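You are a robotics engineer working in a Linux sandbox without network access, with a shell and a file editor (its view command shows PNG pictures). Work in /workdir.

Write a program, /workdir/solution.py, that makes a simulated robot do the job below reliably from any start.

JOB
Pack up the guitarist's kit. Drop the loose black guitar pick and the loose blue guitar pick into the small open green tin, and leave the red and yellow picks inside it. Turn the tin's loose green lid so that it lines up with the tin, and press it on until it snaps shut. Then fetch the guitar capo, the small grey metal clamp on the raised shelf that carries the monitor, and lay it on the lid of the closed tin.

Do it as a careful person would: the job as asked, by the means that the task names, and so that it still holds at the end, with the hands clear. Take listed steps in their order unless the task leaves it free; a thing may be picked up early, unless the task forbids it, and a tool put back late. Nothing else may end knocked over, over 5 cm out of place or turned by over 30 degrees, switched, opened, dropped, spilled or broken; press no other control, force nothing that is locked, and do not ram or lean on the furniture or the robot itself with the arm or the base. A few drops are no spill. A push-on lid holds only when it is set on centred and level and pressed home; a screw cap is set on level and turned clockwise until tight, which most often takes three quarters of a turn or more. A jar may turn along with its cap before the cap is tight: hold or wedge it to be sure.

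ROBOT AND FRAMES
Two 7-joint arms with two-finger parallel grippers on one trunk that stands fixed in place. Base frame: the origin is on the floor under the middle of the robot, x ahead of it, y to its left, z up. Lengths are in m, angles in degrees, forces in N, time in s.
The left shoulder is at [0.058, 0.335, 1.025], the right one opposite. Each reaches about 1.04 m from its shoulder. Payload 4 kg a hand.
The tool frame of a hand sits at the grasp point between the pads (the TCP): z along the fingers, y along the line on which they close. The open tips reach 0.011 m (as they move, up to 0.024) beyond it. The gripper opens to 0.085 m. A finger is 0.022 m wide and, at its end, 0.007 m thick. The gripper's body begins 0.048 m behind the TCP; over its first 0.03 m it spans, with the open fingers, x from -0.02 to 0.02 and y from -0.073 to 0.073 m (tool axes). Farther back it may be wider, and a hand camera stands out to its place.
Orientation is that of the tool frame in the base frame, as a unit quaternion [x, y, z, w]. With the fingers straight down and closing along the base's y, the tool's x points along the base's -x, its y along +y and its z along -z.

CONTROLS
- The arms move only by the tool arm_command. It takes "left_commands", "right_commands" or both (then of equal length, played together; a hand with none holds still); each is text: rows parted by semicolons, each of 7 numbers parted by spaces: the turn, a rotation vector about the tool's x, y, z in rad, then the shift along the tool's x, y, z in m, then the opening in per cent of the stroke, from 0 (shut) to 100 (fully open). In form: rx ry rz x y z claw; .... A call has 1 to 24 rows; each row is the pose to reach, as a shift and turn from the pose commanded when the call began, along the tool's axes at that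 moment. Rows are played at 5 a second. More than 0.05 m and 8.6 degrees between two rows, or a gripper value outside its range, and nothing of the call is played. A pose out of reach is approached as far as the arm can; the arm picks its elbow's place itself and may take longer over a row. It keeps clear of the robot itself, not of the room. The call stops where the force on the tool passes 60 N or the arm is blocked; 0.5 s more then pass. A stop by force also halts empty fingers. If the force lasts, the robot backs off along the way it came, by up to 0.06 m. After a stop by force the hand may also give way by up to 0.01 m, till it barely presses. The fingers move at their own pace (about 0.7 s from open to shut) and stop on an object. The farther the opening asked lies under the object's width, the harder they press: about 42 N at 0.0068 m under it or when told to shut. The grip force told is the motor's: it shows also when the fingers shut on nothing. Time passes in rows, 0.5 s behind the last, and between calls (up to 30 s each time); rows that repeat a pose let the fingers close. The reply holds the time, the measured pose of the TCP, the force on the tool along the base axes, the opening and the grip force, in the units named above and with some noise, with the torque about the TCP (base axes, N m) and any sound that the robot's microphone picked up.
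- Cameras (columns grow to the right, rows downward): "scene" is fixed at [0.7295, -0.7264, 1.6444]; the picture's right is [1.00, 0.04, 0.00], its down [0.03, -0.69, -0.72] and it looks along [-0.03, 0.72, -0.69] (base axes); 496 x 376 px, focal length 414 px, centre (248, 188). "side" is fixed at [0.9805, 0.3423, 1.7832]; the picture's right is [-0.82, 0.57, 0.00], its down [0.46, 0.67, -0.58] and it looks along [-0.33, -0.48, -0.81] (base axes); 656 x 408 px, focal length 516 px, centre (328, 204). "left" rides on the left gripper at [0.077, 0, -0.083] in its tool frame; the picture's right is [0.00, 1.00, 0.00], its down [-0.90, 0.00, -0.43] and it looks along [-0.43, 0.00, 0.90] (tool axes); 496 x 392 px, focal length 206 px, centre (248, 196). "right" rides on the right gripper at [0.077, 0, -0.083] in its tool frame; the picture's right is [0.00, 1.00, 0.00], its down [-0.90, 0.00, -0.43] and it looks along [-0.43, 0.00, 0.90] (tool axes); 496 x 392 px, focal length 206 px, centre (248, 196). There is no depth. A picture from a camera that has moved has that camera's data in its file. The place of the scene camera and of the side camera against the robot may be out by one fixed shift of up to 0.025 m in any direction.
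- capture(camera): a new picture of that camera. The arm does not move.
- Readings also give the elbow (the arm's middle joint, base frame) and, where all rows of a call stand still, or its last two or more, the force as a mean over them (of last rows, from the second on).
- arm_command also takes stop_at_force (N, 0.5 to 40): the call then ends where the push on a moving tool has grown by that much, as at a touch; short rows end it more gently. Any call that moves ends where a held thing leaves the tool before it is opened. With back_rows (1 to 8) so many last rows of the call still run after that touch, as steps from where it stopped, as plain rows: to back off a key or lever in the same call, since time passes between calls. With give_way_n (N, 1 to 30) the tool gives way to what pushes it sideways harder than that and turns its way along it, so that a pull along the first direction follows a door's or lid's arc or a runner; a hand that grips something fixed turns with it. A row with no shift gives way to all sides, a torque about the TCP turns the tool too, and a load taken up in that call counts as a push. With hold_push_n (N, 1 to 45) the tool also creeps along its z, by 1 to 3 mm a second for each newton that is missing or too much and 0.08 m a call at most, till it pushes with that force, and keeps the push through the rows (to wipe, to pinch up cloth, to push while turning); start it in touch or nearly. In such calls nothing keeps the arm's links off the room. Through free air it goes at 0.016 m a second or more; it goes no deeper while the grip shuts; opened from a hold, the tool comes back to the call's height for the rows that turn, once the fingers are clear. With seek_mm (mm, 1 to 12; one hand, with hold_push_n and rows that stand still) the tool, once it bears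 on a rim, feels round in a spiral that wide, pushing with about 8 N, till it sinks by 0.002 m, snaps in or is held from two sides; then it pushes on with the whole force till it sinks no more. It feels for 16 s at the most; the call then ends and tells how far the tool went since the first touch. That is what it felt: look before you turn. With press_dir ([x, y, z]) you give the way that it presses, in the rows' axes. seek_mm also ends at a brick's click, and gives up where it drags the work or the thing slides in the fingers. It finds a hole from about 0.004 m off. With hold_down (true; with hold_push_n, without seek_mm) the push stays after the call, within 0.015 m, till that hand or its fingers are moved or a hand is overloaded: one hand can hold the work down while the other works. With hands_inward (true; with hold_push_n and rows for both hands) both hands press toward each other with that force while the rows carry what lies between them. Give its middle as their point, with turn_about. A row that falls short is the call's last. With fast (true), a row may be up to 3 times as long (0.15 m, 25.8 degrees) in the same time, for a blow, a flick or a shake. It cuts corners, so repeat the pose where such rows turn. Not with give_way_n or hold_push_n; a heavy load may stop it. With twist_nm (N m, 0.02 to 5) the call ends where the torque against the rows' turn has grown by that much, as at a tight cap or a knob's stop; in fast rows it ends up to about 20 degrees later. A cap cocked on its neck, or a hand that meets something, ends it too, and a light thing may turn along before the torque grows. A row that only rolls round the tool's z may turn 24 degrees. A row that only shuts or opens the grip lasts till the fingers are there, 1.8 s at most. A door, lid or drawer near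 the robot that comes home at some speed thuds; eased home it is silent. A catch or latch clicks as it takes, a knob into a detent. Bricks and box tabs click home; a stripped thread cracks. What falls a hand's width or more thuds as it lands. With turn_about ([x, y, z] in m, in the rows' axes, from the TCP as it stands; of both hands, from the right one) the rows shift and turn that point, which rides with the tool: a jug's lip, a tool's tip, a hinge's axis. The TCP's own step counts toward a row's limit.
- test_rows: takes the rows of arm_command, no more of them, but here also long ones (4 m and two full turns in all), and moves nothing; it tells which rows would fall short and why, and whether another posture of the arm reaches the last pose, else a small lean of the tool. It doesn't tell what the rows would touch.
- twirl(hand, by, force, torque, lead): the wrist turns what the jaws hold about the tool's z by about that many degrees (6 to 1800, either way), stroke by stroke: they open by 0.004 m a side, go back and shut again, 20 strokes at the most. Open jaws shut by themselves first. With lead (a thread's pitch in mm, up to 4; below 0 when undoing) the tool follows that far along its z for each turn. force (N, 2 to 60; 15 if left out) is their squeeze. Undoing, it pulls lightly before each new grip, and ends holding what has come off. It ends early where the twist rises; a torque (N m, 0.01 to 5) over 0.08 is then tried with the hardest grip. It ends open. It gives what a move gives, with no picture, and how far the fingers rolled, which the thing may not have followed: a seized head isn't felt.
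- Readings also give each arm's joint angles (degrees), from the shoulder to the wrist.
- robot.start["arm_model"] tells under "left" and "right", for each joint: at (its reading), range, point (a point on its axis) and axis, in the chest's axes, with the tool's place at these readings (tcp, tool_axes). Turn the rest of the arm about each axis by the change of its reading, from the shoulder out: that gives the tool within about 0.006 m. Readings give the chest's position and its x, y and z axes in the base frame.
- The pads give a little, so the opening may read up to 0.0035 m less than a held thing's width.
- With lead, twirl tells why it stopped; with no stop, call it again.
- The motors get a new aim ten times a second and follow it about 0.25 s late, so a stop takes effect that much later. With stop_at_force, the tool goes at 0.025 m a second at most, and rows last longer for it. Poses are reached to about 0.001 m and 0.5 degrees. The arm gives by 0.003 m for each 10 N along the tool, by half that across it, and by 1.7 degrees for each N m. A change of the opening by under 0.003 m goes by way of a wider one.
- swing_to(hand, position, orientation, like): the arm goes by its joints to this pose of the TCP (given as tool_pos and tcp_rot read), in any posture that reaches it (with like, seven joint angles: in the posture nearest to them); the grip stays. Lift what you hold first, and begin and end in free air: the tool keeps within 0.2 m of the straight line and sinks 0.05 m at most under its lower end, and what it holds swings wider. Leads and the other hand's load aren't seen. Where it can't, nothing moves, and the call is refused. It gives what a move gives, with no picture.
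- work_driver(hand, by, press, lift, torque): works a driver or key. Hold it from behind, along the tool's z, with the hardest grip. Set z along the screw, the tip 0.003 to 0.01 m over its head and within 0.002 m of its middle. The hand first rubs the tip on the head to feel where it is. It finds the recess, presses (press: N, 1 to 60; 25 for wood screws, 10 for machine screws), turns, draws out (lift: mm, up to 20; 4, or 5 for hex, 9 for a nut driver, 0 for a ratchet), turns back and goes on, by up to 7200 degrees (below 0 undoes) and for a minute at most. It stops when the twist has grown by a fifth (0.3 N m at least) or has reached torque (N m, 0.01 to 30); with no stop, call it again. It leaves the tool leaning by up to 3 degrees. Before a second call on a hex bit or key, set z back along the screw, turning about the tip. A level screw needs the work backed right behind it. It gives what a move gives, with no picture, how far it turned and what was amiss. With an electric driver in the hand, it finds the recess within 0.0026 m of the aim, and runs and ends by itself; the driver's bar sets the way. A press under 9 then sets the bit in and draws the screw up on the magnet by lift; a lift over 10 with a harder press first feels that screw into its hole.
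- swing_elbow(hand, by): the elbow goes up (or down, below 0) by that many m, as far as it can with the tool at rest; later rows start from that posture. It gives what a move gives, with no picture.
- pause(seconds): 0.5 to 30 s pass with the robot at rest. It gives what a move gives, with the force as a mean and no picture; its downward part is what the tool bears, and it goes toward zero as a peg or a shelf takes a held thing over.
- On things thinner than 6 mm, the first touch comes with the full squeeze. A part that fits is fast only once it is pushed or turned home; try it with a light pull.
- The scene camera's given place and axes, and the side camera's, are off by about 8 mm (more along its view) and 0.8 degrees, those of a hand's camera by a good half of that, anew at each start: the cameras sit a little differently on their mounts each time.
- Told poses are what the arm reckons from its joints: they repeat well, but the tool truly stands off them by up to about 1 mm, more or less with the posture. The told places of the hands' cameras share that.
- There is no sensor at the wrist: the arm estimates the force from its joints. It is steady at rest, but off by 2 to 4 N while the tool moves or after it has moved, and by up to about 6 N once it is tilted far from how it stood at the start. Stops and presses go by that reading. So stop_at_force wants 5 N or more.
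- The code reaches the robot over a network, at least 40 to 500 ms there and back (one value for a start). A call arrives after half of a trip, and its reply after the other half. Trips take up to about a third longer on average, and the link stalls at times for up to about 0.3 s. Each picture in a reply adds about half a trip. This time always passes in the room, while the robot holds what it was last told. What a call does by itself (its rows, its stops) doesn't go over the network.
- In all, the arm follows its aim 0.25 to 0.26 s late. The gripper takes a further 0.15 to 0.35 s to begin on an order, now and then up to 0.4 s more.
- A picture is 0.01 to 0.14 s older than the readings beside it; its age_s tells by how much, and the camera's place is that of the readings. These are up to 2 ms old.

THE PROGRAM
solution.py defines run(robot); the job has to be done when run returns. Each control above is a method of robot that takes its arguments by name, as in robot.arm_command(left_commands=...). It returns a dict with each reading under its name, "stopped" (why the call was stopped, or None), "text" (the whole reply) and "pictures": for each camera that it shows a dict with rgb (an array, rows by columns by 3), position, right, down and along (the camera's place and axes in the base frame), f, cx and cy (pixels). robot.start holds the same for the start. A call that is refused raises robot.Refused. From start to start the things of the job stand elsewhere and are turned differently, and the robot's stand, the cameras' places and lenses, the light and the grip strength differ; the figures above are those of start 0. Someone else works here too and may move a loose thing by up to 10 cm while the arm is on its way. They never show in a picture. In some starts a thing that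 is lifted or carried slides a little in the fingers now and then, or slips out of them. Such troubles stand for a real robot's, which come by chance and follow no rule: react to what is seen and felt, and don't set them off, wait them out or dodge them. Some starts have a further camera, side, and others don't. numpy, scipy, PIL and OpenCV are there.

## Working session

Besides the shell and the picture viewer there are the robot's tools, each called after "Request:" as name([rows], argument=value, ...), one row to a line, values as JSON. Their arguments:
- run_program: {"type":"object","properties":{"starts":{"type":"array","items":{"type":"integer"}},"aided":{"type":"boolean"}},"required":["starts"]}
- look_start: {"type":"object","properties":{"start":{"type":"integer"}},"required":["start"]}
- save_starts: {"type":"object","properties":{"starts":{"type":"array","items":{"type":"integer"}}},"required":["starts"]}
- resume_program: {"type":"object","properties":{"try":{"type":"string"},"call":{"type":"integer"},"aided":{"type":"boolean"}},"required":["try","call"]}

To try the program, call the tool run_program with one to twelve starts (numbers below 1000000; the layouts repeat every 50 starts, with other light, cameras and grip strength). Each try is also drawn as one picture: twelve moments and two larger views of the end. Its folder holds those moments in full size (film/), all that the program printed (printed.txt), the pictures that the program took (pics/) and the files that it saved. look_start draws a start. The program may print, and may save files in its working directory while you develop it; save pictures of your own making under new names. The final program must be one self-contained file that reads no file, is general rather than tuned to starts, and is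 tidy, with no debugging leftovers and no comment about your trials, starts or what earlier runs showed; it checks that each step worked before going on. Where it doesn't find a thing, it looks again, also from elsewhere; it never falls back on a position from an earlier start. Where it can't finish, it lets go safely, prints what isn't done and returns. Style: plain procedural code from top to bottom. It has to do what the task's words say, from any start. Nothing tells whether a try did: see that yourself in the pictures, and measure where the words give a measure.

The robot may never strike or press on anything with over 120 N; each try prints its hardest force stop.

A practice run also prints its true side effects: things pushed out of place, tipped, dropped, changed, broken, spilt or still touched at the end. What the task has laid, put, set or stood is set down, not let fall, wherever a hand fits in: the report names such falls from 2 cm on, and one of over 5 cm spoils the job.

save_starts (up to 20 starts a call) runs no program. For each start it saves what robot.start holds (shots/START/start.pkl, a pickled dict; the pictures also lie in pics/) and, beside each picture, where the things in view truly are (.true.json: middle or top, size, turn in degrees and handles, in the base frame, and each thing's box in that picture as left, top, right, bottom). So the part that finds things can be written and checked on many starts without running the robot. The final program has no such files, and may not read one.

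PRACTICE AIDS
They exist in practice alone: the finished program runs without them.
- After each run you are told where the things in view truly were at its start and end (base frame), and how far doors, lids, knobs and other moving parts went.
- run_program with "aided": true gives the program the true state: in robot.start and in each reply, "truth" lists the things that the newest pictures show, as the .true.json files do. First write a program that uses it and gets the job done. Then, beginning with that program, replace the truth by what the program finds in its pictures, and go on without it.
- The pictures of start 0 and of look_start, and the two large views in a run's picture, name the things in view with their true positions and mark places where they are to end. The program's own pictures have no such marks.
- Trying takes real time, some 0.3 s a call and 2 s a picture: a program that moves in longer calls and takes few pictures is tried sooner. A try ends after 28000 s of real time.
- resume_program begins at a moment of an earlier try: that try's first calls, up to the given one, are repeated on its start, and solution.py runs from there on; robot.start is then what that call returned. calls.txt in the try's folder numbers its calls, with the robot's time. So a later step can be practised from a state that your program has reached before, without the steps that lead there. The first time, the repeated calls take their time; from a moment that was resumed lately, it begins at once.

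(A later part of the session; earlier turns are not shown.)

Request:
run_program(starts=[1,5,7,10,16,20,24,31], aided=true)

```text
start 1: the program ran to its end; ended at 200 s after 140 calls; force stops 0; side effects: none; picture: runs/012_start1/film.png
truly, at the start (base frame, m): guitar pick middle [0.621, -0.009, 0.821], turned -82.0 degrees; pick tin middle [0.559, 0.043, 0.83], turned 155.0 degrees; guitar pick middle [0.757, 0.148, 0.821], turned 14.0 degrees; guitar capo middle [0.988, -0.308, 0.987], turned -93.0 degrees; tin lid middle [0.63, 0.2, 0.824], turned -90.0 degrees; guitar pick middle [0.565, 0.059, 0.825], turned -115.0 degrees; guitar pick middle [0.549, 0.026, 0.825], turned -115.0 degrees
truly, at the end (base frame, m): guitar pick middle [0.626, -0.014, 0.821], turned -63.0 degrees; pick tin middle [0.559, 0.043, 0.83], turned 155.0 degrees; guitar pick middle [0.755, 0.16, 0.821], turned 5.0 degrees; guitar capo middle [0.988, -0.308, 0.987], turned -93.0 degrees; tin lid middle [0.63, 0.2, 0.824], turned -90.0 degrees; round cover cap middle [0.867, 0.174, 0.821], turned -90.0 degrees; threshold knob middle [0.939, 0.159, 0.876], turned to 150.0 degrees (shut 0.0, open 270.0); input trim knob middle [0.938, 0.054, 0.934], turned to 135.0 degrees (shut 0.0, open 270.0); treble knob middle [0.939, 0.188, 0.847], turned to 175.0 degrees (shut 0.0, open 270.0); ratio knob middle [0.939, 0.13, 0.847], turned to 170.0 degrees (shut 0.0, open 270.0); speaker level knob middle [0.938, 0.02, 0.934], turned to 135.0 degrees (shut 0.0, open 270.0); headphone level knob middle [0.939, -0.01, 0.935], turned to 68.0 degrees (shut 0.0, open 270.0); big gain knob middle [0.936, 0.016, 0.863], turned to 202.0 degrees (shut 0.0, open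 270.0); guitar pick middle [0.565, 0.059, 0.825], turned -115.0 degrees; microphone head middle [0.986, 0.264, 1.114], turned to 0.0 degrees (shut 0.0, open 45.0); guitar pick middle [0.549, 0.026, 0.825], turned -115.0 degrees
truly, parts that move: ctrl key slides from 0 (shut) to 2 (open) mm: -0 at the start, -0 to -0 on the way, -0 at the end; fn key slides from 0 (shut) to 2 (open) mm: -0 at the start, -0 to -0 on the way, -0 at the end; shift key slides from 0 (shut) to 2 (open) mm: -0 at the start, -0 to -0 on the way, -0 at the end; alt key slides from 0 (shut) to 2 (open) mm: -0 at the start, -0 to -0 on the way, -0 at the end; caps key slides from 0 (shut) to 2 (open) mm: -0 at the start, -0 to -0 on the way, -0 at the end; letter z key slides from 0 (shut) to 2 (open) mm: -0 at the start, -0 to -0 on the way, -0 at the end; letter x key slides from 0 (shut) to 2 (open) mm: -0 at the start, -0 to -0 on the way, -0 at the end; letter a key slides from 0 (shut) to 2 (open) mm: -0 at the start, -0 to -0 on the way, -0 at the end
 1, 'g1': -0.5, 'f1': 12.0, 'g2': -0.5, 'f2': 5.5, 'dz0': 0.3, 'dz1': 0.5, 'ef': 0.1, 'es': -0.3, 'roll': 0.04, 'dF': 3.1, 'moved': 0, 'dyaw': 0, 'tilt': 0}
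RES {'k': 1, 'h': 'l', 'side': -1, 'lean': 33, 'off': -1.0, 'under': 1.8, 'pre': 0.7, 'rel': -37, 'ok': 0, 'g1': -0.6, 'f1': 1.5, 'g2': -1.8, 'f2': 0.1, 'dz0': -1.0, 'dz1': 0.5, 'ef': 0.0, 'es': -0.9, 'roll': -0.01, 'dF': 3.8, 'moved': 1, 'dyaw': -1, 'tilt': 0}
RES {'k': 1, 'h': 'l', 'side': -1, 'lean': 14, 'off': -1.0, 'under': 1.2, 'pre': 1.5, 'rel': -38, 'ok': 0, 'g1': -0.9, 'f1': 1.9, 'g2': -1.8, 'f2': 0.0, 'dz0': -0.8, 'dz1': 0.5, 'ef': 0.5, 'es': -0.1, 'roll': -0.09, 'dF': 5.9, 'moved': 2, 'dyaw': -1, 'tilt': 0}
RES {'k': 1, 'h': 'l', 'side': 0, 'lean': 8, 'off': 0.0, 'under': 2.4, 'pre': 0.0, 'rel': 27, 'ok': 1, 'g1': -0.5, 'f1': 4.8, 'g2': -1.1, 'f2': 3.8, 'dz0': -0.3, 'dz1': 0.4, 'ef': -0.9, 'es': -0.1, 'roll': -0.06, 'dF': 1.4, 'moved': 1, 'dyaw': 0, 'tilt': 0}
RES {'k': 1, 'h': 'l', 'side': -1, 'lean': 14, 'off': -2.0, 'under': 1.8, 'pre': 0.7, 'rel': -39, 'ok': 0, 'g1': -0.9, 'f1': 2.1, 'g2': -2.1, 'f2': 0.0, 'dz0': -0.5, 'dz1': 0.4, 'ef': -0.1, 'es': 1.2, 'roll': -0.02, 'dF': 2.8, 'moved': 1, 'dyaw': -2, 'tilt': 0}
RES {'k': 1, 'h': 'l', 'side': -1, 'lean': 8, 'off': -2.0, 'under': 1.2, 'pre': 0.7, 'rel': -41, 'ok': 0, 'g1': -0.6, 'f1': 1.5, 'g2': -0.9, 'f2': 0.1, 'dz0': -0.4, 'dz1': 0.2, 'ef': 0.9, 'es': -0.4, 'roll': -0.27, 'dF': 4.2, 'moved': 1, 'dyaw': -1, 'tilt': 0}
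RES {'k': 1, 'h': 'l', 'side': -1, 'lean': 8, 'off': -1.0, 'under': 2.4, 'pre': 0.0, 'rel': -42, 'ok': 0, 'g1': -1.8, 'f1': 0.8, 'g2': -2.1, 'f2': 0.1, 'dz0': -0.7, 'dz1': 1.2, 'ef': 0.2, 'es': 0.5, 'roll': -0.09, 'dF': 2.7, 'moved': 0, 'dyaw': -1, 'tilt': 0}
RES {'k': 1, 'h': 'l', 'side': 0, 'lean': 14, 'off': 0.0, 'under': 1.8, 'pre': 0.7, 'rel': 23, 'ok': 0, 'g1': -1.7, 'f1': 0.2, 'g2': -1.4, 'f2': 0.0, 'dz0': -0.3, 'dz1': 2.0, 'ef': 0.3, 'es': -1.9, 'roll': 0.07, 'dF': 2.5, 'moved': 11, 'dyaw': -4, 'tilt': 0}
RES {'k': 1, 'h': 'l', 'side': -1, 'lean': 20, 'off': -1.5, 'under': 1.8, 'pre': 0.0, 'rel': -48, 'ok': 1, 'g1': -0.6, 'f1': 3.4, 'g2': -0.6, 'f2': 3.7, 'dz0': -0.7, 'dz1': 0.4, 'ef': 0.3, 'es': 0.5, 'roll': 0.06, 'dF': 1.3, 'moved': 0, 'dyaw': 0, 'tilt': 9}
RES {'k': 1, 'h': 'l', 'side': -1, 'lean': 33, 'off': 0.0, 'under': 1.8, 'pre': 1.5, 'rel': -47, 'ok': 0, 'g1': -0.6, 'f1': 3.1, 'g2': -2.1, 'f2': 0.1, 'dz0': -0.9, 'dz1': 0.4, 'ef': 0.6, 'es': -0.4, 'roll': -0.12, 'dF': 2.9, 'moved': 0, 'dyaw': 0, 'tilt': 0}

start 5: the program ran to its end; ended at 229 s after 162 calls; force stops 0; side effects: none; picture: runs/012_start5/film.png
truly, at the start (base frame, m): guitar pick middle [0.523, -0.075, 0.821], turned -90.0 degrees; pick tin middle [0.79, -0.012, 0.83], turned -30.0 degrees; guitar pick middle [0.785, 0.122, 0.821], turned 137.0 degrees; guitar capo middle [0.988, -0.308, 0.987], turned -93.0 degrees; tin lid middle [0.63, 0.2, 0.824], turned -90.0 degrees
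truly, at the end (base frame, m): guitar pick middle [0.515, -0.078, 0.821], turned -93.0 degrees; pick tin middle [0.79, -0.012, 0.83], turned -30.0 degrees; guitar pick middle [0.783, 0.129, 0.821], turned 139.0 degrees; guitar capo middle [0.988, -0.308, 0.987], turned -93.0 degrees; tin lid middle [0.63, 0.2, 0.824], turned -90.0 degrees; input trim knob middle [0.938, 0.054, 0.934], turned to 135.0 degrees (shut 0.0, open 270.0); threshold knob middle [0.939, 0.159, 0.876], turned to 150.0 degrees (shut 0.0, open 270.0); attack knob middle [0.939, 0.101, 0.876], turned to 175.0 degrees (shut 0.0, open 270.0); guitar pick middle [0.801, 0.003, 0.825], turned 60.0 degrees; speaker level knob middle [0.938, 0.02, 0.934], turned to 135.0 degrees (shut 0.0, open 270.0); ratio knob middle [0.939, 0.13, 0.847], turned to 170.0 degrees (shut 0.0, open 270.0); bass knob middle [0.939, 0.217, 0.876], turned to 135.0 degrees (shut 0.0, open 270.0); phantom power button middle [0.946, 0.248, 0.921], slid to -0.0 (shut 0.0, open 0.002); treble knob middle [0.939, 0.188, 0.847], turned to 175.0 degrees (shut 0.0, open 270.0); release knob middle [0.939, 0.072, 0.847], turned to 110.0 degrees (shut 0.0, open 270.0); headphone level knob middle [0.939, -0.01, 0.935], turned to 68.0 degrees (shut 0.0, open 270.0)
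truly, parts that move: ctrl key slides from 0 (shut) to 2 (open) mm: -0 at the start, -0 to -0 on the way, -0 at the end; fn key slides from 0 (shut) to 2 (open) mm: -0 at the start, -0 to -0 on the way, -0 at the end; alt key slides from 0 (shut) to 2 (open) mm: -0 at the start, -0 to -0 on the way, -0 at the end; shift key slides from 0 (shut) to 2 (open) mm: -0 at the start, -0 to -0 on the way, -0 at the end; letter z key slides from 0 (shut) to 2 (open) mm: -0 at the start, -0 to -0 on the way, -0 at the end; letter x key slides from 0 (shut) to 2 (open) mm: -0 at the start, -0 to -0 on the way, -0 at the end; space key slides from 0 (shut) to 2 (open) mm: -0 at the start, -0 to -0 on the way, -0 at the end; letter c key slides from 0 (shut) to 2 (open) mm: -0 at the start, -0 to -0 on the way, -0 at the end
: 1.5, 'rel': 61, 'ok': 0, 'g1': -1.5, 'f1': 1.8, 'g2': -2.2, 'f2': 0.1, 'dz0': 0.2, 'dz1': 0.5, 'ef': 0.3, 'es': -0.2, 'roll': -0.03, 'dF': 4.6, 'moved': 2, 'dyaw': -3, 'tilt': 0}
RES {'k': 1, 'h': 'l', 'side': 0, 'lean': 33, 'off': -0.5, 'under': 1.2, 'pre': 0.0, 'rel': -27, 'ok': 1, 'g1': -0.1, 'f1': 1.4, 'g2': -0.1, 'f2': 1.9, 'dz0': 0.4, 'dz1': 0.4, 'ef': 0.5, 'es': -1.7, 'roll': -0.01, 'dF': 0.6, 'moved': 2, 'dyaw': 0, 'tilt': 0}
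RES {'k': 1, 'h': 'l', 'side': 1, 'lean': 26, 'off': -0.5, 'under': 1.8, 'pre': 1.5, 'rel': 40, 'ok': 1, 'g1': -0.5, 'f1': 3.1, 'g2': -0.5, 'f2': 3.4, 'dz0': 0.5, 'dz1': 0.1, 'ef': 0.2, 'es': 0.6, 'roll': 0.23, 'dF': 2.7, 'moved': 0, 'dyaw': 1, 'tilt': 0}
RES {'k': 1, 'h': 'l', 'side': 0, 'lean': 14, 'off': -2.0, 'under': 1.2, 'pre': 1.5, 'rel': -26, 'ok': 1, 'g1': -1.0, 'f1': 0.7, 'g2': -1.0, 'f2': 1.2, 'dz0': 0.3, 'dz1': 0.9, 'ef': -0.8, 'es': 0.3, 'roll': 0.06, 'dF': 3.1, 'moved': 1, 'dyaw': 0, 'tilt': 0}
RES {'k': 1, 'h': 'l', 'side': 1, 'lean': 33, 'off': 0.0, 'under': 1.8, 'pre': 1.5, 'rel': 40, 'ok': 1, 'g1': -0.5, 'f1': 2.3, 'g2': -0.5, 'f2': 1.7, 'dz0': 0.2, 'dz1': 0.4, 'ef': -0.1, 'es': -1.4, 'roll': 0.05, 'dF': 4.0, 'moved': 1, 'dyaw': 0, 'tilt': 0}
RES {'k': 1, 'h': 'l', 'side': 0, 'lean': 14, 'off': -1.0, 'under': 2.4, 'pre': 1.5, 'rel': -25, 'ok': 1, 'g1': -0.6, 'f1': 3.7, 'g2': -0.6, 'f2': 3.7, 'dz0': 0.3, 'dz1': 0.8, 'ef': 0.7, 'es': -0.4, 'roll': 0.01, 'dF': 4.4, 'moved': 1, 'dyaw': 0, 'tilt': 0}
RES {'k': 1, 'h': 'l', 'side': 1, 'lean': 26, 'off': -1.0, 'under': 2.4, 'pre': 0.7, 'rel': 41, 'ok': 0, 'g1': -0.5, 'f1': 4.0, 'g2': -2.6, 'f2': 0.0, 'dz0': 0.2, 'dz1': 0.5, 'ef': 1.2, 'es': 1.0, 'roll': 0.14, 'dF': 4.0, 'moved': 1, 'dyaw': 1, 'tilt': 0}
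RES {'k': 1, 'h': 'l', 'side': 0, 'lean': 14, 'off': -3.0, 'under': 2.4, 'pre': 0.0, 'rel': -24, 'ok': 0, 'g1': -1.7, 'f1': 2.3, 'g2': -3.1, 'f2': 0.1, 'dz0': 0.3, 'dz1': 0.9, 'ef': -0.4, 'es': -0.1, 'roll': 0.04, 'dF': 1.6, 'moved': 1, 'dyaw': -2, 'tilt': 0}
RES {'k': 1, 'h': 'l', 'side': 0, 'lean': 20, 'off': -1.5, 'under': 1.8, 'pre': 0.0, 'rel': -26, 'ok': 1, 'g1': -0.6, 'f1': 2.9, 'g2': -0.6, 'f2': 3.0, 'dz0': 0.4, 'dz1': 0.7, 'ef': 0.5, 'es': 0.1, 'roll': -0.06, 'dF': 2.8, 'moved': 1, 'dyaw': 1, 'tilt': 0}
RES {'k': 1, 'h': 'l', 'side': 0, 'lean': 33, 'off': 0.0, 'under': 1.8, 'pre': 1.5, 'rel': -25, 'ok': 1, 'g1': -0.1, 'f1': 3.0, 'g2': -0.1, 'f2': 3.2, 'dz0': 0.4, 'dz1': 0.6, 'ef': 0.0, 'es': -0.8, 'roll': -0.1, 'dF': 2.4, 'moved': 1, 'dyaw': 0, 'tilt': 0}

start 7: the program ran to its end; ended at 172 s after 147 calls; force stops 0; side effects: none; picture: runs/012_start7/film.png
truly, at the start (base frame, m): guitar pick middle [0.763, 0.049, 0.821], turned -61.0 degrees; pick tin middle [0.663, 0.051, 0.83], turned 29.0 degrees; guitar pick middle [0.514, 0.121, 0.821], turned -16.0 degrees; guitar capo middle [0.988, -0.258, 0.987], turned -93.0 degrees; tin lid middle [0.63, 0.25, 0.824], turned -90.0 degrees; space key middle [0.71, -0.193, 0.827], slid to -0.0 (shut 0.0, open 0.002); alt key middle [0.71, -0.127, 0.827], slid to -0.0 (shut 0.0, open 0.002); fn key middle [0.71, -0.104, 0.827], slid to -0.0 (shut 0.0, open 0.002); second alt key middle [0.71, -0.259, 0.827], slid to -0.0 (shut 0.0, open 0.002); ctrl key middle [0.71, -0.078, 0.827], slid to -0.0 (shut 0.0, open 0.002); menu key middle [0.71, -0.282, 0.827], slid to -0.0 (shut 0.0, open 0.002); letter v key middle [0.728, -0.17, 0.827], slid to -0.0 (shut 0.0, open 0.002);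 letter b key middle [0.728, -0.188, 0.827], slid to -0.0 (shut 0.0, open 0.002); letter c key middle [0.728, -0.152, 0.827], slid to -0.0 (shut 0.0, open 0.002); letter n key middle [0.728, -0.207, 0.827], slid to -0.0 (shut 0.0, open 0.002); letter x key middle [0.728, -0.133, 0.827], slid to -0.0 (shut 0.0, open 0.002)
truly, at the end (base frame, m): guitar pick middle [0.759, 0.053, 0.821], turned -60.0 degrees; pick tin middle [0.663, 0.051, 0.83], turned 29.0 degrees; guitar pick middle [0.513, 0.122, 0.821], turned -25.0 degrees; guitar capo middle [0.988, -0.258, 0.987], turned -93.0 degrees; tin lid middle [0.63, 0.25, 0.824], turned -90.0 degrees; guitar pick middle [0.655, 0.068, 0.825], turned 119.0 degrees; guitar pick middle [0.673, 0.037, 0.825], turned 119.0 degrees; ctrl key middle [0.71, -0.078, 0.827], slid to -0.0 (shut 0.0, open 0.002); shift key middle [0.728, -0.085, 0.827], slid to -0.0 (shut 0.0, open 0.002); fn key middle [0.71, -0.104, 0.827], slid to -0.0 (shut 0.0, open 0.002); caps key middle [0.747, -0.081, 0.827], slid to -0.0 (shut 0.0, open 0.002); alt key middle [0.71, -0.127, 0.827], slid to -0.0 (shut 0.0, open 0.002); letter z key middle [0.728, -0.115, 0.827], slid to -0.0 (shut 0.0, open 0.002); tab key middle [0.765, -0.078, 0.827], slid to -0.0 (shut 0.0, open 0.002); pop filter middle [0.378, -0.815, 1.02], turned to -0.0 degrees (shut 0.0, open -60.0); letter a key middle [0.747, -0.106, 0.827], slid to -0.0 (shut 0.0, open 0.002)
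truly, parts that move: space key slides from 0 (shut) to 2 (open) mm: -0 at the start, -0 to -0 on the way, -0 at the end; alt key slides from 0 (shut) to 2 (open) mm: -0 at the start, -0 to -0 on the way, -0 at the end; fn key slides from 0 (shut) to 2 (open) mm: -0 at the start, -0 to -0 on the way, -0 at the end; second alt key slides from 0 (shut) to 2 (open) mm: -0 at the start, -0 to -0 on the way, -0 at the end; ctrl key slides from 0 (shut) to 2 (open) mm: -0 at the start, -0 to -0 on the way, -0 at the end; menu key slides from 0 (shut) to 2 (open) mm: -0 at the start, -0 to -0 on the way, -0 at the end; letter v key slides from 0 (shut) to 2 (open) mm: -0 at the start, -0 to -0 on the way, -0 at the end; letter b key slides from 0 (shut) to 2 (open) mm: -0 at the start, -0 to -0 on the way, -0 at the end
, 'rel': 28, 'ok': 1, 'g1': -0.3, 'f1': 3.2, 'g2': -0.3, 'f2': 3.6, 'dz0': 0.8, 'dz1': 0.3, 'ef': 0.4, 'es': -0.3, 'roll': 0.07, 'dF': 6.5, 'moved': 1, 'dyaw': 0, 'tilt': 3}
RES {'k': 1, 'h': 'l', 'side': -1, 'lean': 20, 'off': -1.0, 'under': 2.4, 'pre': 1.5, 'rel': -57, 'ok': 0, 'g1': -1.4, 'f1': 2.9, 'g2': -2.6, 'f2': 0.0, 'dz0': 0.5, 'dz1': 0.9, 'ef': 0.8, 'es': 0.0, 'roll': -0.18, 'dF': 8.4, 'moved': 1, 'dyaw': -2, 'tilt': 0}
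RES {'k': 1, 'h': 'l', 'side': -1, 'lean': 33, 'off': -1.0, 'under': 1.2, 'pre': 1.5, 'rel': -59, 'ok': 1, 'g1': -0.7, 'f1': 0.5, 'g2': -0.7, 'f2': 0.1, 'dz0': 0.6, 'dz1': 0.3, 'ef': 0.0, 'es': 0.2, 'roll': -0.01, 'dF': 6.7, 'moved': 0, 'dyaw': 0, 'tilt': 0}
RES {'k': 1, 'h': 'l', 'side': 1, 'lean': 14, 'off': -1.0, 'under': 1.2, 'pre': 0.7, 'rel': 72, 'ok': 0, 'g1': -0.7, 'f1': 1.8, 'g2': -1.8, 'f2': 0.1, 'dz0': 0.3, 'dz1': 0.4, 'ef': -0.9, 'es': -0.3, 'roll': 0.08, 'dF': 1.6, 'moved': 1, 'dyaw': 0, 'tilt': 0}
RES {'k': 1, 'h': 'l', 'side': 0, 'lean': 14, 'off': -3.0, 'under': 1.2, 'pre': 0.7, 'rel': 6, 'ok': 1, 'g1': -0.5, 'f1': 0.8, 'g2': -0.5, 'f2': 1.3, 'dz0': 0.4, 'dz1': 0.7, 'ef': 0.2, 'es': 0.6, 'roll': 0.18, 'dF': 4.4, 'moved': 1, 'dyaw': 0, 'tilt': 0}
RES {'k': 1, 'h': 'l', 'side': 0, 'lean': 20, 'off': -1.0, 'under': 1.2, 'pre': 0.7, 'rel': 6, 'ok': 1, 'g1': -0.1, 'f1': 2.6, 'g2': -0.5, 'f2': 2.1, 'dz0': 0.4, 'dz1': 0.6, 'ef': -0.3, 'es': -0.8, 'roll': 0.05, 'dF': 8.0, 'moved': 0, 'dyaw': 0, 'tilt': 1}
RES {'k': 1, 'h': 'l', 'side': -1, 'lean': 8, 'off': 0.0, 'under': 1.8, 'pre': 0.0, 'rel': -60, 'ok': 0, 'g1': -1.1, 'f1': 0.7, 'g2': -1.4, 'f2': 0.0, 'dz0': 0.8, 'dz1': 0.4, 'ef': 0.4, 'es': 0.3, 'roll': -0.15, 'dF': 3.7, 'moved': 0, 'dyaw': -1, 'tilt': 0}
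RES {'k': 1, 'h': 'l', 'side': -1, 'lean': 33, 'off': -1.5, 'under': 1.8, 'pre': 0.7, 'rel': -61, 'ok': 0, 'g1': -1.4, 'f1': 0.4, 'g2': -1.4, 'f2': 0.1, 'dz0': 0.7, 'dz1': 0.3, 'ef': 0.5, 'es': 0.4, 'roll': -0.08, 'dF': 4.8, 'moved': 1, 'dyaw': -5, 'tilt': 0}
RES {'k': 1, 'h': 'l', 'side': -1, 'lean': 20, 'off': -1.5, 'under': 1.2, 'pre': 1.5, 'rel': -66, 'ok': 0, 'g1': -1.4, 'f1': 1.7, 'g2': -1.4, 'f2': 0.2, 'dz0': 0.7, 'dz1': 0.5, 'ef': 0.1, 'es': -0.7, 'roll': 0.27, 'dF': 2.8, 'moved': 1, 'dyaw': -2, 'tilt': 0}
RES {'k': 1, 'h': 'l', 'side': 0, 'lean': 26, 'off': -1.5, 'under': 1.2, 'pre': 0.0, 'rel': -2, 'ok': 1, 'g1': -0.5, 'f1': 3.7, 'g2': -0.5, 'f2': 2.3, 'dz0': 0.4, 'dz1': 0.5, 'ef': -0.6, 'es': -0.8, 'roll': -0.08, 'dF': 1.3, 'moved': 1, 'dyaw': 2, 'tilt': 4}

start 10: the program ran to its end; ended at 225 s after 164 calls; force stops 0; side effects: none; picture: runs/012_start10/film.png
truly, at the start (base frame, m): guitar pick middle [0.813, -0.067, 0.821], turned 39.0 degrees; pick tin middle [0.557, 0.021, 0.83], turned 97.0 degrees; guitar pick middle [0.774, -0.011, 0.821], turned -168.0 degrees; guitar capo middle [0.988, -0.308, 0.987], turned -93.0 degrees; tin lid middle [0.63, 0.2, 0.824], turned -90.0 degrees; guitar pick middle [0.538, 0.02, 0.825], turned -173.0 degrees; guitar pick middle [0.574, 0.025, 0.825], turned -173.0 degrees; alt key middle [0.71, -0.177, 0.827], slid to -0.0 (shut 0.0, open 0.002); space key middle [0.71, -0.243, 0.827], slid to -0.0 (shut 0.0, open 0.002); fn key middle [0.71, -0.154, 0.827], slid to -0.0 (shut 0.0, open 0.002); ctrl key middle [0.71, -0.128, 0.827], slid to -0.0 (shut 0.0, open 0.002)
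truly, at the end (base frame, m): guitar pick middle [0.802, -0.058, 0.821], turned 35.0 degrees; pick tin middle [0.557, 0.021, 0.83], turned 97.0 degrees; guitar pick middle [0.767, -0.011, 0.821], turned -163.0 degrees; guitar capo middle [0.988, -0.308, 0.987], turned -93.0 degrees; tin lid middle [0.63, 0.2, 0.824], turned -90.0 degrees; headphone level knob middle [0.939, -0.01, 0.935], turned to 68.0 degrees (shut 0.0, open 270.0); speaker level knob middle [0.938, 0.02, 0.934], turned to 135.0 degrees (shut 0.0, open 270.0); grave key middle [0.783, -0.124, 0.827], slid to -0.0 (shut 0.0, open 0.002); input trim knob middle [0.938, 0.054, 0.934], turned to 135.0 degrees (shut 0.0, open 270.0); tab key middle [0.765, -0.128, 0.827], slid to -0.0 (shut 0.0, open 0.002); caps key middle [0.747, -0.131, 0.827], slid to -0.0 (shut 0.0, open 0.002); escape key middle [0.801, -0.128, 0.827], slid to -0.0 (shut 0.0, open 0.002); shift key middle [0.728, -0.135, 0.827], slid to -0.0 (shut 0.0, open 0.002); ctrl key middle [0.71, -0.128, 0.827], slid to -0.0 (shut 0.0, open 0.002); one key middle [0.783, -0.142, 0.827], slid to -0.0 (shut 0.0, open 0.002); preamp output knob middle [0.939, -0.044, 0.875], turned to 135.0 degrees (shut 0.0, open 270.0)
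truly, parts that move: alt key slides from 0 (shut) to 2 (open) mm: -0 at the start, -0 to -0 on the way, -0 at the end; space key slides from 0 (shut) to 2 (open) mm: -0 at the start, -0 to -0 on the way, -0 at the end; fn key slides from 0 (shut) to 2 (open) mm: -0 at the start, -0 to -0 on the way, -0 at the end; ctrl key slides from 0 (shut) to 2 (open) mm: -0 at the start, -0 to -0 on the way, -0 at the end; caps key slides from 0 (shut) to 2 (open) mm: -0 at the start, -0 to -0 on the way, -0 at the end; shift key slides from 0 (shut) to 2 (open) mm: -0 at the start, -0 to -0 on the way, -0 at the end; tab key slides from 0 (shut) to 2 (open) mm: -0 at the start, -0 to -0 on the way, -0 at the end; grave key slides from 0 (shut) to 2 (open) mm: -0 at the start, -0 to -0 on the way, -0 at the end
, 'pre': 1.5, 'rel': 14, 'ok': 1, 'g1': -0.7, 'f1': 5.6, 'g2': -1.0, 'f2': 4.8, 'dz0': 0.5, 'dz1': 0.7, 'ef': -0.3, 'es': 0.1, 'roll': -0.1, 'dF': 3.2, 'moved': 1, 'dyaw': 1, 'tilt': 0}
RES {'k': 1, 'h': 'r', 'side': 0, 'lean': 20, 'off': -1.0, 'under': 2.4, 'pre': 1.5, 'rel': -12, 'ok': 1, 'g1': -2.3, 'f1': 1.5, 'g2': -2.3, 'f2': 1.1, 'dz0': 0.8, 'dz1': 0.4, 'ef': 0.3, 'es': 1.7, 'roll': 0.17, 'dF': 4.9, 'moved': 1, 'dyaw': 5, 'tilt': 24}
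RES {'k': 1, 'h': 'r', 'side': 0, 'lean': 26, 'off': -0.5, 'under': 1.8, 'pre': 0.0, 'rel': -7, 'ok': 1, 'g1': -0.7, 'f1': 4.6, 'g2': -0.7, 'f2': 4.6, 'dz0': 0.6, 'dz1': 0.6, 'ef': 0.5, 'es': 0.8, 'roll': 0.37, 'dF': 2.8, 'moved': 0, 'dyaw': 0, 'tilt': 0}
RES {'k': 1, 'h': 'r', 'side': 0, 'lean': 33, 'off': 0.0, 'under': 1.8, 'pre': 1.5, 'rel': -7, 'ok': 1, 'g1': -0.2, 'f1': 5.0, 'g2': -0.2, 'f2': 5.1, 'dz0': 0.7, 'dz1': 0.4, 'ef': 0.1, 'es': 0.4, 'roll': 0.03, 'dF': 2.2, 'moved': 2, 'dyaw': 0, 'tilt': 9}
RES {'k': 1, 'h': 'r', 'side': 0, 'lean': 26, 'off': -0.5, 'under': 1.2, 'pre': 0.7, 'rel': -6, 'ok': 1, 'g1': -0.7, 'f1': 1.7, 'g2': -0.7, 'f2': 1.1, 'dz0': 0.6, 'dz1': 0.5, 'ef': -0.5, 'es': -0.5, 'roll': 0.15, 'dF': 3.6, 'moved': 1, 'dyaw': -1, 'tilt': 0}
RES {'k': 1, 'h': 'r', 'side': 0, 'lean': 26, 'off': -1.5, 'under': 2.4, 'pre': 1.5, 'rel': -7, 'ok': 1, 'g1': -0.7, 'f1': 5.5, 'g2': -0.7, 'f2': 5.0, 'dz0': 0.5, 'dz1': 0.7, 'ef': 0.8, 'es': -0.0, 'roll': 0.11, 'dF': 1.5, 'moved': 1, 'dyaw': 0, 'tilt': 0}
RES {'k': 1, 'h': 'r', 'side': 0, 'lean': 26, 'off': -1.0, 'under': 2.4, 'pre': 1.5, 'rel': -7, 'ok': 1, 'g1': -0.2, 'f1': 5.7, 'g2': -0.2, 'f2': 6.0, 'dz0': 0.6, 'dz1': 0.5, 'ef': 0.2, 'es': -0.1, 'roll': 0.13, 'dF': 3.6, 'moved': 1, 'dyaw': 1, 'tilt': 4}
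RES {'k': 1, 'h': 'r', 'side': 0, 'lean': 33, 'off': -1.5, 'under': 1.2, 'pre': 0.7, 'rel': -6, 'ok': 0, 'g1': -1.5, 'f1': 0.0, 'g2': -1.5, 'f2': 0.0, 'dz0': 0.8, 'dz1': 1.4, 'ef': 0.3, 'es': 0.5, 'roll': 0.03, 'dF': 2.9, 'moved': 4, 'dyaw': -1, 'tilt': 0}
RES {'k': 1, 'h': 'r', 'side': 0, 'lean': 33, 'off': -0.5, 'under': 2.4, 'pre': 1.5, 'rel': -6, 'ok': 1, 'g1': -0.7, 'f1': 5.1, 'g2': -0.7, 'f2': 5.0, 'dz0': 0.7, 'dz1': 0.5, 'ef': 0.8, 'es': 0.2, 'roll': 0.25, 'dF': 2.4, 'moved': 1, 'dyaw': 0, 'tilt': 0}
RES {'k': 1, 'h': 'r', 'side': 0, 'lean': 20, 'off': -1.0, 'under': 1.8, 'pre': 0.0, 'rel': -7, 'ok': 1, 'g1': -0.7, 'f1': 4.0, 'g2': -1.0, 'f2': 3.3, 'dz0': 0.5, 'dz1': 0.7, 'ef': -0.3, 'es': -0.9, 'roll': 0.05, 'dF': 1.6, 'moved': 1, 'dyaw': -1, 'tilt': 0}

start 16: the program ran to its end; ended at 179 s after 142 calls; force stops 0; side effects: none; picture: runs/012_start16/film.png
truly, at the start (base frame, m): guitar pick middle [0.775, 0.161, 0.821], turned 131.0 degrees; pick tin middle [0.532, 0.055, 0.83], turned 51.0 degrees; guitar pick middle [0.726, 0.378, 0.821], turned 156.0 degrees; guitar capo middle [0.988, -0.308, 0.987], turned -93.0 degrees; tin lid middle [0.63, 0.2, 0.824], turned -90.0 degrees; guitar pick middle [0.518, 0.068, 0.825], turned 141.0 degrees; guitar pick middle [0.546, 0.046, 0.825], turned 141.0 degrees
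truly, at the end (base frame, m): guitar pick middle [0.75, 0.206, 0.821], turned 149.0 degrees; pick tin middle [0.532, 0.055, 0.83], turned 51.0 degrees; guitar pick middle [0.727, 0.38, 0.821], turned 165.0 degrees; guitar capo middle [0.988, -0.308, 0.987], turned -93.0 degrees; tin lid middle [0.63, 0.2, 0.824], turned -90.0 degrees; instant print middle [0.825, 0.472, 0.981], turned -86.0 degrees; instant print middle [0.915, 0.47, 0.981], turned -92.0 degrees; instant print middle [0.918, 0.528, 0.981], turned -88.0 degrees; adapter drawer middle [0.888, 0.542, 0.887], slid to 0.0 (shut 0.0, open 0.165); input load knob middle [0.939, 0.275, 0.876], turned to 190.0 degrees (shut 0.0, open 270.0); low cut knob middle [0.939, 0.246, 0.847], turned to 68.0 degrees (shut 0.0, open 270.0); bass knob middle [0.939, 0.217, 0.876], turned to 135.0 degrees (shut 0.0, open 270.0); ribbed chrome microphone middle [0.986, 0.264, 1.019], turned -78.0 degrees; round cover cap middle [0.913, 0.222, 0.821], turned -90.0 degrees; instant print middle [1.005, 0.472, 0.981], turned -87.0 degrees; microphone head middle [0.986, 0.264, 1.114], turned to 0.0 degrees (shut 0.0, open 45.0)
truly, parts that move: pop filter turns from 0 (shut) to -60 (open) degrees: -0 at the start, -0 to -0 on the way, -0 at the end; keypad zero key slides from 0 (shut) to 2 (open) mm: -0 at the start, -0 to -0 on the way, -0 at the end; keypad dot key slides from 0 (shut) to 2 (open) mm: -0 at the start, -0 to -0 on the way, -0 at the end; threshold knob turns from 0 (shut) to 270 (open) degrees: 150 at the start, 150 to 150 on the way, 150 at the end; bass knob turns from 0 (shut) to 270 (open) degrees: 135 at the start, 135 to 135 on the way, 135 at the end; attack knob turns from 0 (shut) to 270 (open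) degrees: 175 at the start, 175 to 175 on the way, 175 at the end; input trim knob turns from 0 (shut) to 270 (open) degrees: 135 at the start, 135 to 135 on the way, 135 at the end; treble knob turns from 0 (shut) to 270 (open) degrees: 175 at the start, 175 to 175 on the way, 175 at the end
 'ok': 0, 'g1': -0.2, 'f1': 4.2, 'g2': -0.2, 'f2': 3.5, 'dz0': -1.2, 'dz1': 0.8, 'ef': -0.1, 'es': 3.1, 'roll': 0.12, 'dF': 9.0, 'moved': 1, 'dyaw': 0, 'tilt': 1}
RES {'k': 1, 'h': 'l', 'side': 1, 'lean': 8, 'off': -2.0, 'under': 2.4, 'pre': 0.7, 'rel': 39, 'ok': 0, 'g1': -2.5, 'f1': 0.0, 'g2': -2.3, 'f2': 0.1, 'dz0': 0.9, 'dz1': 0.2, 'ef': -2.6, 'es': -1.0, 'roll': -0.31, 'dF': 5.3, 'moved': 0, 'dyaw': 0, 'tilt': 0}
RES {'k': 1, 'h': 'l', 'side': 0, 'lean': 26, 'off': 0.0, 'under': 1.8, 'pre': 0.7, 'rel': -28, 'ok': 0, 'g1': -2.3, 'f1': 0.1, 'g2': -1.7, 'f2': 0.0, 'dz0': -0.9, 'dz1': 0.5, 'ef': -0.4, 'es': 3.2, 'roll': -0.07, 'dF': 3.2, 'moved': 4, 'dyaw': 6, 'tilt': 0}
RES {'k': 1, 'h': 'l', 'side': 0, 'lean': 8, 'off': -3.0, 'under': 2.4, 'pre': 0.7, 'rel': -22, 'ok': 1, 'g1': -0.7, 'f1': 3.4, 'g2': -0.7, 'f2': 3.9, 'dz0': -1.1, 'dz1': 0.5, 'ef': 0.9, 'es': -0.9, 'roll': 0.03, 'dF': 0.9, 'moved': 1, 'dyaw': 0, 'tilt': 0}
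RES {'k': 1, 'h': 'l', 'side': 1, 'lean': 8, 'off': -3.0, 'under': 2.4, 'pre': 1.5, 'rel': 44, 'ok': 0, 'g1': -2.5, 'f1': 0.1, 'g2': -2.5, 'f2': 0.0, 'dz0': 9.7, 'dz1': -1.9, 'ef': -3.9, 'es': -7.0, 'roll': -0.25, 'dF': 2.2, 'moved': 0, 'dyaw': 0, 'tilt': 0}
RES {'k': 1, 'h': 'l', 'side': 0, 'lean': 8, 'off': -2.0, 'under': 1.8, 'pre': 1.5, 'rel': -22, 'ok': 1, 'g1': -0.7, 'f1': 3.0, 'g2': -0.7, 'f2': 2.4, 'dz0': -1.0, 'dz1': 0.3, 'ef': 0.1, 'es': 1.1, 'roll': 0.1, 'dF': 2.3, 'moved': 0, 'dyaw': 0, 'tilt': 0}
RES {'k': 1, 'h': 'l', 'side': 1, 'lean': 20, 'off': -1.5, 'under': 2.4, 'pre': 0.0, 'rel': 44, 'ok': 0, 'g1': -1.8, 'f1': 1.3, 'g2': -2.5, 'f2': 0.0, 'dz0': -1.5, 'dz1': 0.5, 'ef': -0.0, 'es': -0.4, 'roll': 0.26, 'dF': 0.5, 'moved': 2, 'dyaw': 3, 'tilt': 0}
RES {'k': 1, 'h': 'l', 'side': -1, 'lean': 33, 'off': -0.5, 'under': 2.4, 'pre': 0.0, 'rel': -85, 'ok': 0, 'g1': -1.5, 'f1': 0.4, 'g2': -2.5, 'f2': 0.0, 'dz0': 30.9, 'dz1': 5.1, 'ef': -21.9, 'es': -11.3, 'roll': -2.1, 'dF': 10.2, 'moved': 0, 'dyaw': 0, 'tilt': 0}
RES {'k': 1, 'h': 'l', 'side': -1, 'lean': 33, 'off': -0.5, 'under': 1.2, 'pre': 0.0, 'rel': -85, 'ok': 0, 'g1': -1.5, 'f1': 0.3, 'g2': -2.5, 'f2': 0.0, 'dz0': 29.1, 'dz1': 7.0, 'ef': -25.8, 'es': -12.2, 'roll': -1.89, 'dF': 8.9, 'moved': 0, 'dyaw': 0, 'tilt': 0}
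RES {'k': 1, 'h': 'l', 'side': 1, 'lean': 8, 'off': -3.0, 'under': 1.2, 'pre': 0.7, 'rel': 47, 'ok': 0, 'g1': -1.0, 'f1': 0.0, 'g2': -1.0, 'f2': 0.0, 'dz0': 7.2, 'dz1': -0.6, 'ef': -5.9, 'es': -6.2, 'roll': -0.31, 'dF': -0.7, 'moved': 0, 'dyaw': 0, 'tilt': 0}

start 20: the program ran to its end; ended at 191 s after 153 calls; force stops 0; side effects: none; picture: runs/012_start20/film.png
truly, at the start (base frame, m): guitar pick middle [0.693, -0.114, 0.821], turned -68.0 degrees; pick tin middle [0.749, 0.109, 0.83], turned 19.0 degrees; guitar pick middle [0.701, 0.288, 0.821], turned 111.0 degrees; guitar capo middle [0.988, -0.358, 0.987], turned -93.0 degrees; tin lid middle [0.63, 0.15, 0.824], turned -90.0 degrees; fn key middle [0.71, -0.203, 0.827], slid to -0.0 (shut 0.0, open 0.002); ctrl key middle [0.71, -0.178, 0.827], slid to -0.0 (shut 0.0, open 0.002); alt key middle [0.71, -0.226, 0.827], slid to -0.0 (shut 0.0, open 0.002)
truly, at the end (base frame, m): guitar pick middle [0.69, -0.116, 0.821], turned -66.0 degrees; pick tin middle [0.749, 0.109, 0.83], turned 19.0 degrees; guitar pick middle [0.701, 0.288, 0.821], turned 112.0 degrees; guitar capo middle [0.988, -0.358, 0.987], turned -93.0 degrees; tin lid middle [0.63, 0.15, 0.824], turned -90.0 degrees; instant print middle [0.825, 0.422, 0.981], turned -86.0 degrees; guitar pick middle [0.744, 0.128, 0.825], turned 109.0 degrees; guitar pick middle [0.756, 0.094, 0.825], turned 109.0 degrees; instant print middle [0.915, 0.42, 0.981], turned -92.0 degrees; input load knob middle [0.939, 0.225, 0.876], turned to 190.0 degrees (shut 0.0, open 270.0); bass knob middle [0.939, 0.167, 0.876], turned to 135.0 degrees (shut 0.0, open 270.0); low cut knob middle [0.939, 0.196, 0.847],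 turned to 68.0 degrees (shut 0.0, open 270.0); round cover cap middle [0.913, 0.164, 0.821], turned -90.0 degrees; instant print middle [0.918, 0.478, 0.981], turned -88.0 degrees; adapter drawer middle [0.888, 0.492, 0.887], slid to 0.0 (shut 0.0, open 0.165); ribbed chrome microphone middle [0.986, 0.214, 1.019], turned -78.0 degrees
truly, parts that move: fn key slides from 0 (shut) to 2 (open) mm: -0 at the start, -0 to -0 on the way, -0 at the end; ctrl key slides from 0 (shut) to 2 (open) mm: -0 at the start, -0 to -0 on the way, -0 at the end; alt key slides from 0 (shut) to 2 (open) mm: -0 at the start, -0 to -0 on the way, -0 at the end; shift key slides from 0 (shut) to 2 (open) mm: -0 at the start, -0 to -0 on the way, -0 at the end; caps key slides from 0 (shut) to 2 (open) mm: -0 at the start, -0 to -0 on the way, -0 at the end; letter a key slides from 0 (shut) to 2 (open) mm: -0 at the start, -0 to -0 on the way, -0 at the end; tab key slides from 0 (shut) to 2 (open) mm: -0 at the start, -0 to -0 on the way, -0 at the end; letter s key slides from 0 (shut) to 2 (open) mm: -0 at the start, -0 to -0 on the way, -0 at the end
 0.0, 'rel': -19, 'ok': 1, 'g1': -0.6, 'f1': 3.0, 'g2': -0.6, 'f2': 2.9, 'dz0': 0.2, 'dz1': 0.3, 'ef': 0.2, 'es': 0.2, 'roll': -0.04, 'dF': 1.3, 'moved': 0, 'dyaw': 0, 'tilt': 0}
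RES {'k': 1, 'h': 'l', 'side': 1, 'lean': 26, 'off': -0.5, 'under': 1.2, 'pre': 0.0, 'rel': 1, 'ok': 1, 'g1': -0.3, 'f1': 2.6, 'g2': -0.3, 'f2': 2.8, 'dz0': 0.2, 'dz1': 0.4, 'ef': 0.6, 'es': -1.7, 'roll': -0.2, 'dF': 3.1, 'moved': 1, 'dyaw': 0, 'tilt': 3}
RES {'k': 1, 'h': 'l', 'side': -1, 'lean': 14, 'off': -3.0, 'under': 2.4, 'pre': 1.5, 'rel': 49, 'ok': 0, 'g1': -1.1, 'f1': 3.0, 'g2': -2.5, 'f2': 0.0, 'dz0': 0.2, 'dz1': 0.4, 'ef': 0.6, 'es': 0.4, 'roll': 0.04, 'dF': 5.8, 'moved': 1, 'dyaw': -3, 'tilt': 0}
RES {'k': 1, 'h': 'l', 'side': -1, 'lean': 26, 'off': -0.5, 'under': 1.2, 'pre': 0.7, 'rel': 46, 'ok': 1, 'g1': -0.6, 'f1': 1.8, 'g2': -0.6, 'f2': 1.5, 'dz0': -0.0, 'dz1': 0.4, 'ef': 0.1, 'es': -0.5, 'roll': -0.06, 'dF': 4.0, 'moved': 0, 'dyaw': 0, 'tilt': 0}
RES {'k': 1, 'h': 'l', 'side': 1, 'lean': 8, 'off': -3.0, 'under': 1.2, 'pre': 1.5, 'rel': -3, 'ok': 0, 'g1': -1.1, 'f1': 0.0, 'g2': -1.1, 'f2': 0.0, 'dz0': -0.1, 'dz1': 0.4, 'ef': 0.5, 'es': -0.2, 'roll': -0.0, 'dF': 4.9, 'moved': 0, 'dyaw': 0, 'tilt': 0}
RES {'k': 1, 'h': 'l', 'side': 0, 'lean': 33, 'off': -1.0, 'under': 1.2, 'pre': 1.5, 'rel': -69, 'ok': 1, 'g1': -0.2, 'f1': 1.4, 'g2': -0.2, 'f2': 1.6, 'dz0': 0.2, 'dz1': 0.4, 'ef': 0.1, 'es': 0.4, 'roll': -0.11, 'dF': 6.4, 'moved': 0, 'dyaw': 1, 'tilt': 0}
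RES {'k': 1, 'h': 'l', 'side': 1, 'lean': 14, 'off': -3.0, 'under': 1.2, 'pre': 0.0, 'rel': -2, 'ok': 0, 'g1': -1.1, 'f1': 0.4, 'g2': -1.1, 'f2': 0.0, 'dz0': -0.0, 'dz1': 0.4, 'ef': 0.0, 'es': -0.0, 'roll': 0.11, 'dF': 3.0, 'moved': 0, 'dyaw': 0, 'tilt': 0}
RES {'k': 1, 'h': 'l', 'side': -1, 'lean': 33, 'off': -0.5, 'under': 2.4, 'pre': 1.5, 'rel': 46, 'ok': 0, 'g1': -4.5, 'f1': 0.2, 'g2': -2.5, 'f2': 0.0, 'dz0': -0.1, 'dz1': 0.6, 'ef': -0.5, 'es': -1.5, 'roll': 0.02, 'dF': 5.0, 'moved': 1, 'dyaw': 0, 'tilt': 0}
RES {'k': 1, 'h': 'l', 'side': -1, 'lean': 26, 'off': 0.0, 'under': 1.8, 'pre': 0.0, 'rel': 46, 'ok': 0, 'g1': -3.1, 'f1': 20.9, 'g2': -1.4, 'f2': 0.1, 'dz0': 0.1, 'dz1': 1.0, 'ef': -0.3, 'es': 0.4, 'roll': 0.07, 'dF': 10.6, 'moved': 5, 'dyaw': 2, 'tilt': 0}
RES {'k': 1, 'h': 'l', 'side': 1, 'lean': 8, 'off': 0.0, 'under': 1.2, 'pre': 1.5, 'rel': 0, 'ok': 0, 'g1': -0.6, 'f1': 1.4, 'g2': -1.4, 'f2': 0.1, 'dz0': 0.1, 'dz1': 0.4, 'ef': 0.6, 'es': -2.3, 'roll': -0.14, 'dF': 5.0, 'moved': 0, 'dyaw': 2, 'tilt': 0}

start 24: the program ran to its end; ended at 178 s after 148 calls; force stops 0; side effects: none; picture: runs/012_start24/film.png
truly, at the start (base frame, m): guitar pick middle [0.836, -0.015, 0.821], turned -77.0 degrees; pick tin middle [0.697, -0.025, 0.83], turned 173.0 degrees; guitar pick middle [0.788, 0.178, 0.821], turned -103.0 degrees; guitar capo middle [0.988, -0.358, 0.987], turned -93.0 degrees; tin lid middle [0.63, 0.15, 0.824], turned -90.0 degrees
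truly, at the end (base frame, m): guitar pick middle [0.836, -0.017, 0.821], turned -76.0 degrees; pick tin middle [0.697, -0.025, 0.83], turned 173.0 degrees; guitar pick middle [0.781, 0.177, 0.821], turned -100.0 degrees; guitar capo middle [0.988, -0.358, 0.987], turned -93.0 degrees; tin lid middle [0.63, 0.15, 0.824], turned -90.0 degrees; bass knob middle [0.939, 0.167, 0.876], turned to 135.0 degrees (shut 0.0, open 270.0); threshold knob middle [0.939, 0.109, 0.876], turned to 150.0 degrees (shut 0.0, open 270.0); round cover cap middle [0.913, 0.164, 0.821], turned -90.0 degrees; low cut knob middle [0.939, 0.196, 0.847], turned to 68.0 degrees (shut 0.0, open 270.0); treble knob middle [0.939, 0.138, 0.847], turned to 175.0 degrees (shut 0.0, open 270.0); ribbed chrome microphone middle [0.986, 0.214, 1.019], turned -78.0 degrees; attack knob middle [0.939, 0.051, 0.876], turned to 175.0 degrees (shut 0.0, open 270.0); ratio knob middle [0.939, 0.08, 0.847], turned to 170.0 degrees (shut 0.0, open 270.0); phase switch middle [0.938, 0.267, 0.839], turned to -0.0 degrees (shut 0.0, open 44.0); input trim knob middle [0.938, 0.004, 0.934], turned to 135.0 degrees (shut 0.0, open 270.0); microphone head middle [0.986, 0.215, 1.114], turned to 0.0 degrees (shut 0.0, open 45.0)
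truly, parts that move: speaker level knob turns from 0 (shut) to 270 (open) degrees: 135 at the start, 135 to 135 on the way, 135 at the end; headphone level knob turns from 0 (shut) to 270 (open) degrees: 68 at the start, 68 to 68 on the way, 68 at the end; input trim knob turns from 0 (shut) to 270 (open) degrees: 135 at the start, 135 to 135 on the way, 135 at the end; grave key slides from 0 (shut) to 2 (open) mm: -0 at the start, -0 to -0 on the way, -0 at the end; tab key slides from 0 (shut) to 2 (open) mm: -0 at the start, -0 to -0 on the way, -0 at the end; caps key slides from 0 (shut) to 2 (open) mm: -0 at the start, -0 to -0 on the way, -0 at the end; escape key slides from 0 (shut) to 2 (open) mm: -0 at the start, -0 to -0 on the way, -0 at the end; ctrl key slides from 0 (shut) to 2 (open) mm: -0 at the start, -0 to -0 on the way, -0 at the end
: 15, 'ok': 1, 'g1': -0.6, 'f1': 2.6, 'g2': -0.6, 'f2': 3.0, 'dz0': -0.3, 'dz1': 0.5, 'ef': 0.3, 'es': 0.6, 'roll': 0.03, 'dF': 4.0, 'moved': 1, 'dyaw': 0, 'tilt': 0}
RES {'k': 1, 'h': 'l', 'side': -1, 'lean': 33, 'off': -1.0, 'under': 2.4, 'pre': 0.7, 'rel': 23, 'ok': 0, 'g1': -1.8, 'f1': 1.2, 'g2': -2.7, 'f2': 0.1, 'dz0': 0.0, 'dz1': 0.3, 'ef': -1.1, 'es': 0.4, 'roll': -0.06, 'dF': 1.6, 'moved': 0, 'dyaw': 3, 'tilt': 0}
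RES {'k': 1, 'h': 'l', 'side': 1, 'lean': 26, 'off': -1.5, 'under': 1.2, 'pre': 0.0, 'rel': -22, 'ok': 0, 'g1': -0.6, 'f1': 1.6, 'g2': -1.8, 'f2': 0.1, 'dz0': -0.4, 'dz1': 0.5, 'ef': 0.3, 'es': 0.4, 'roll': -0.01, 'dF': 3.1, 'moved': 0, 'dyaw': -1, 'tilt': 0}
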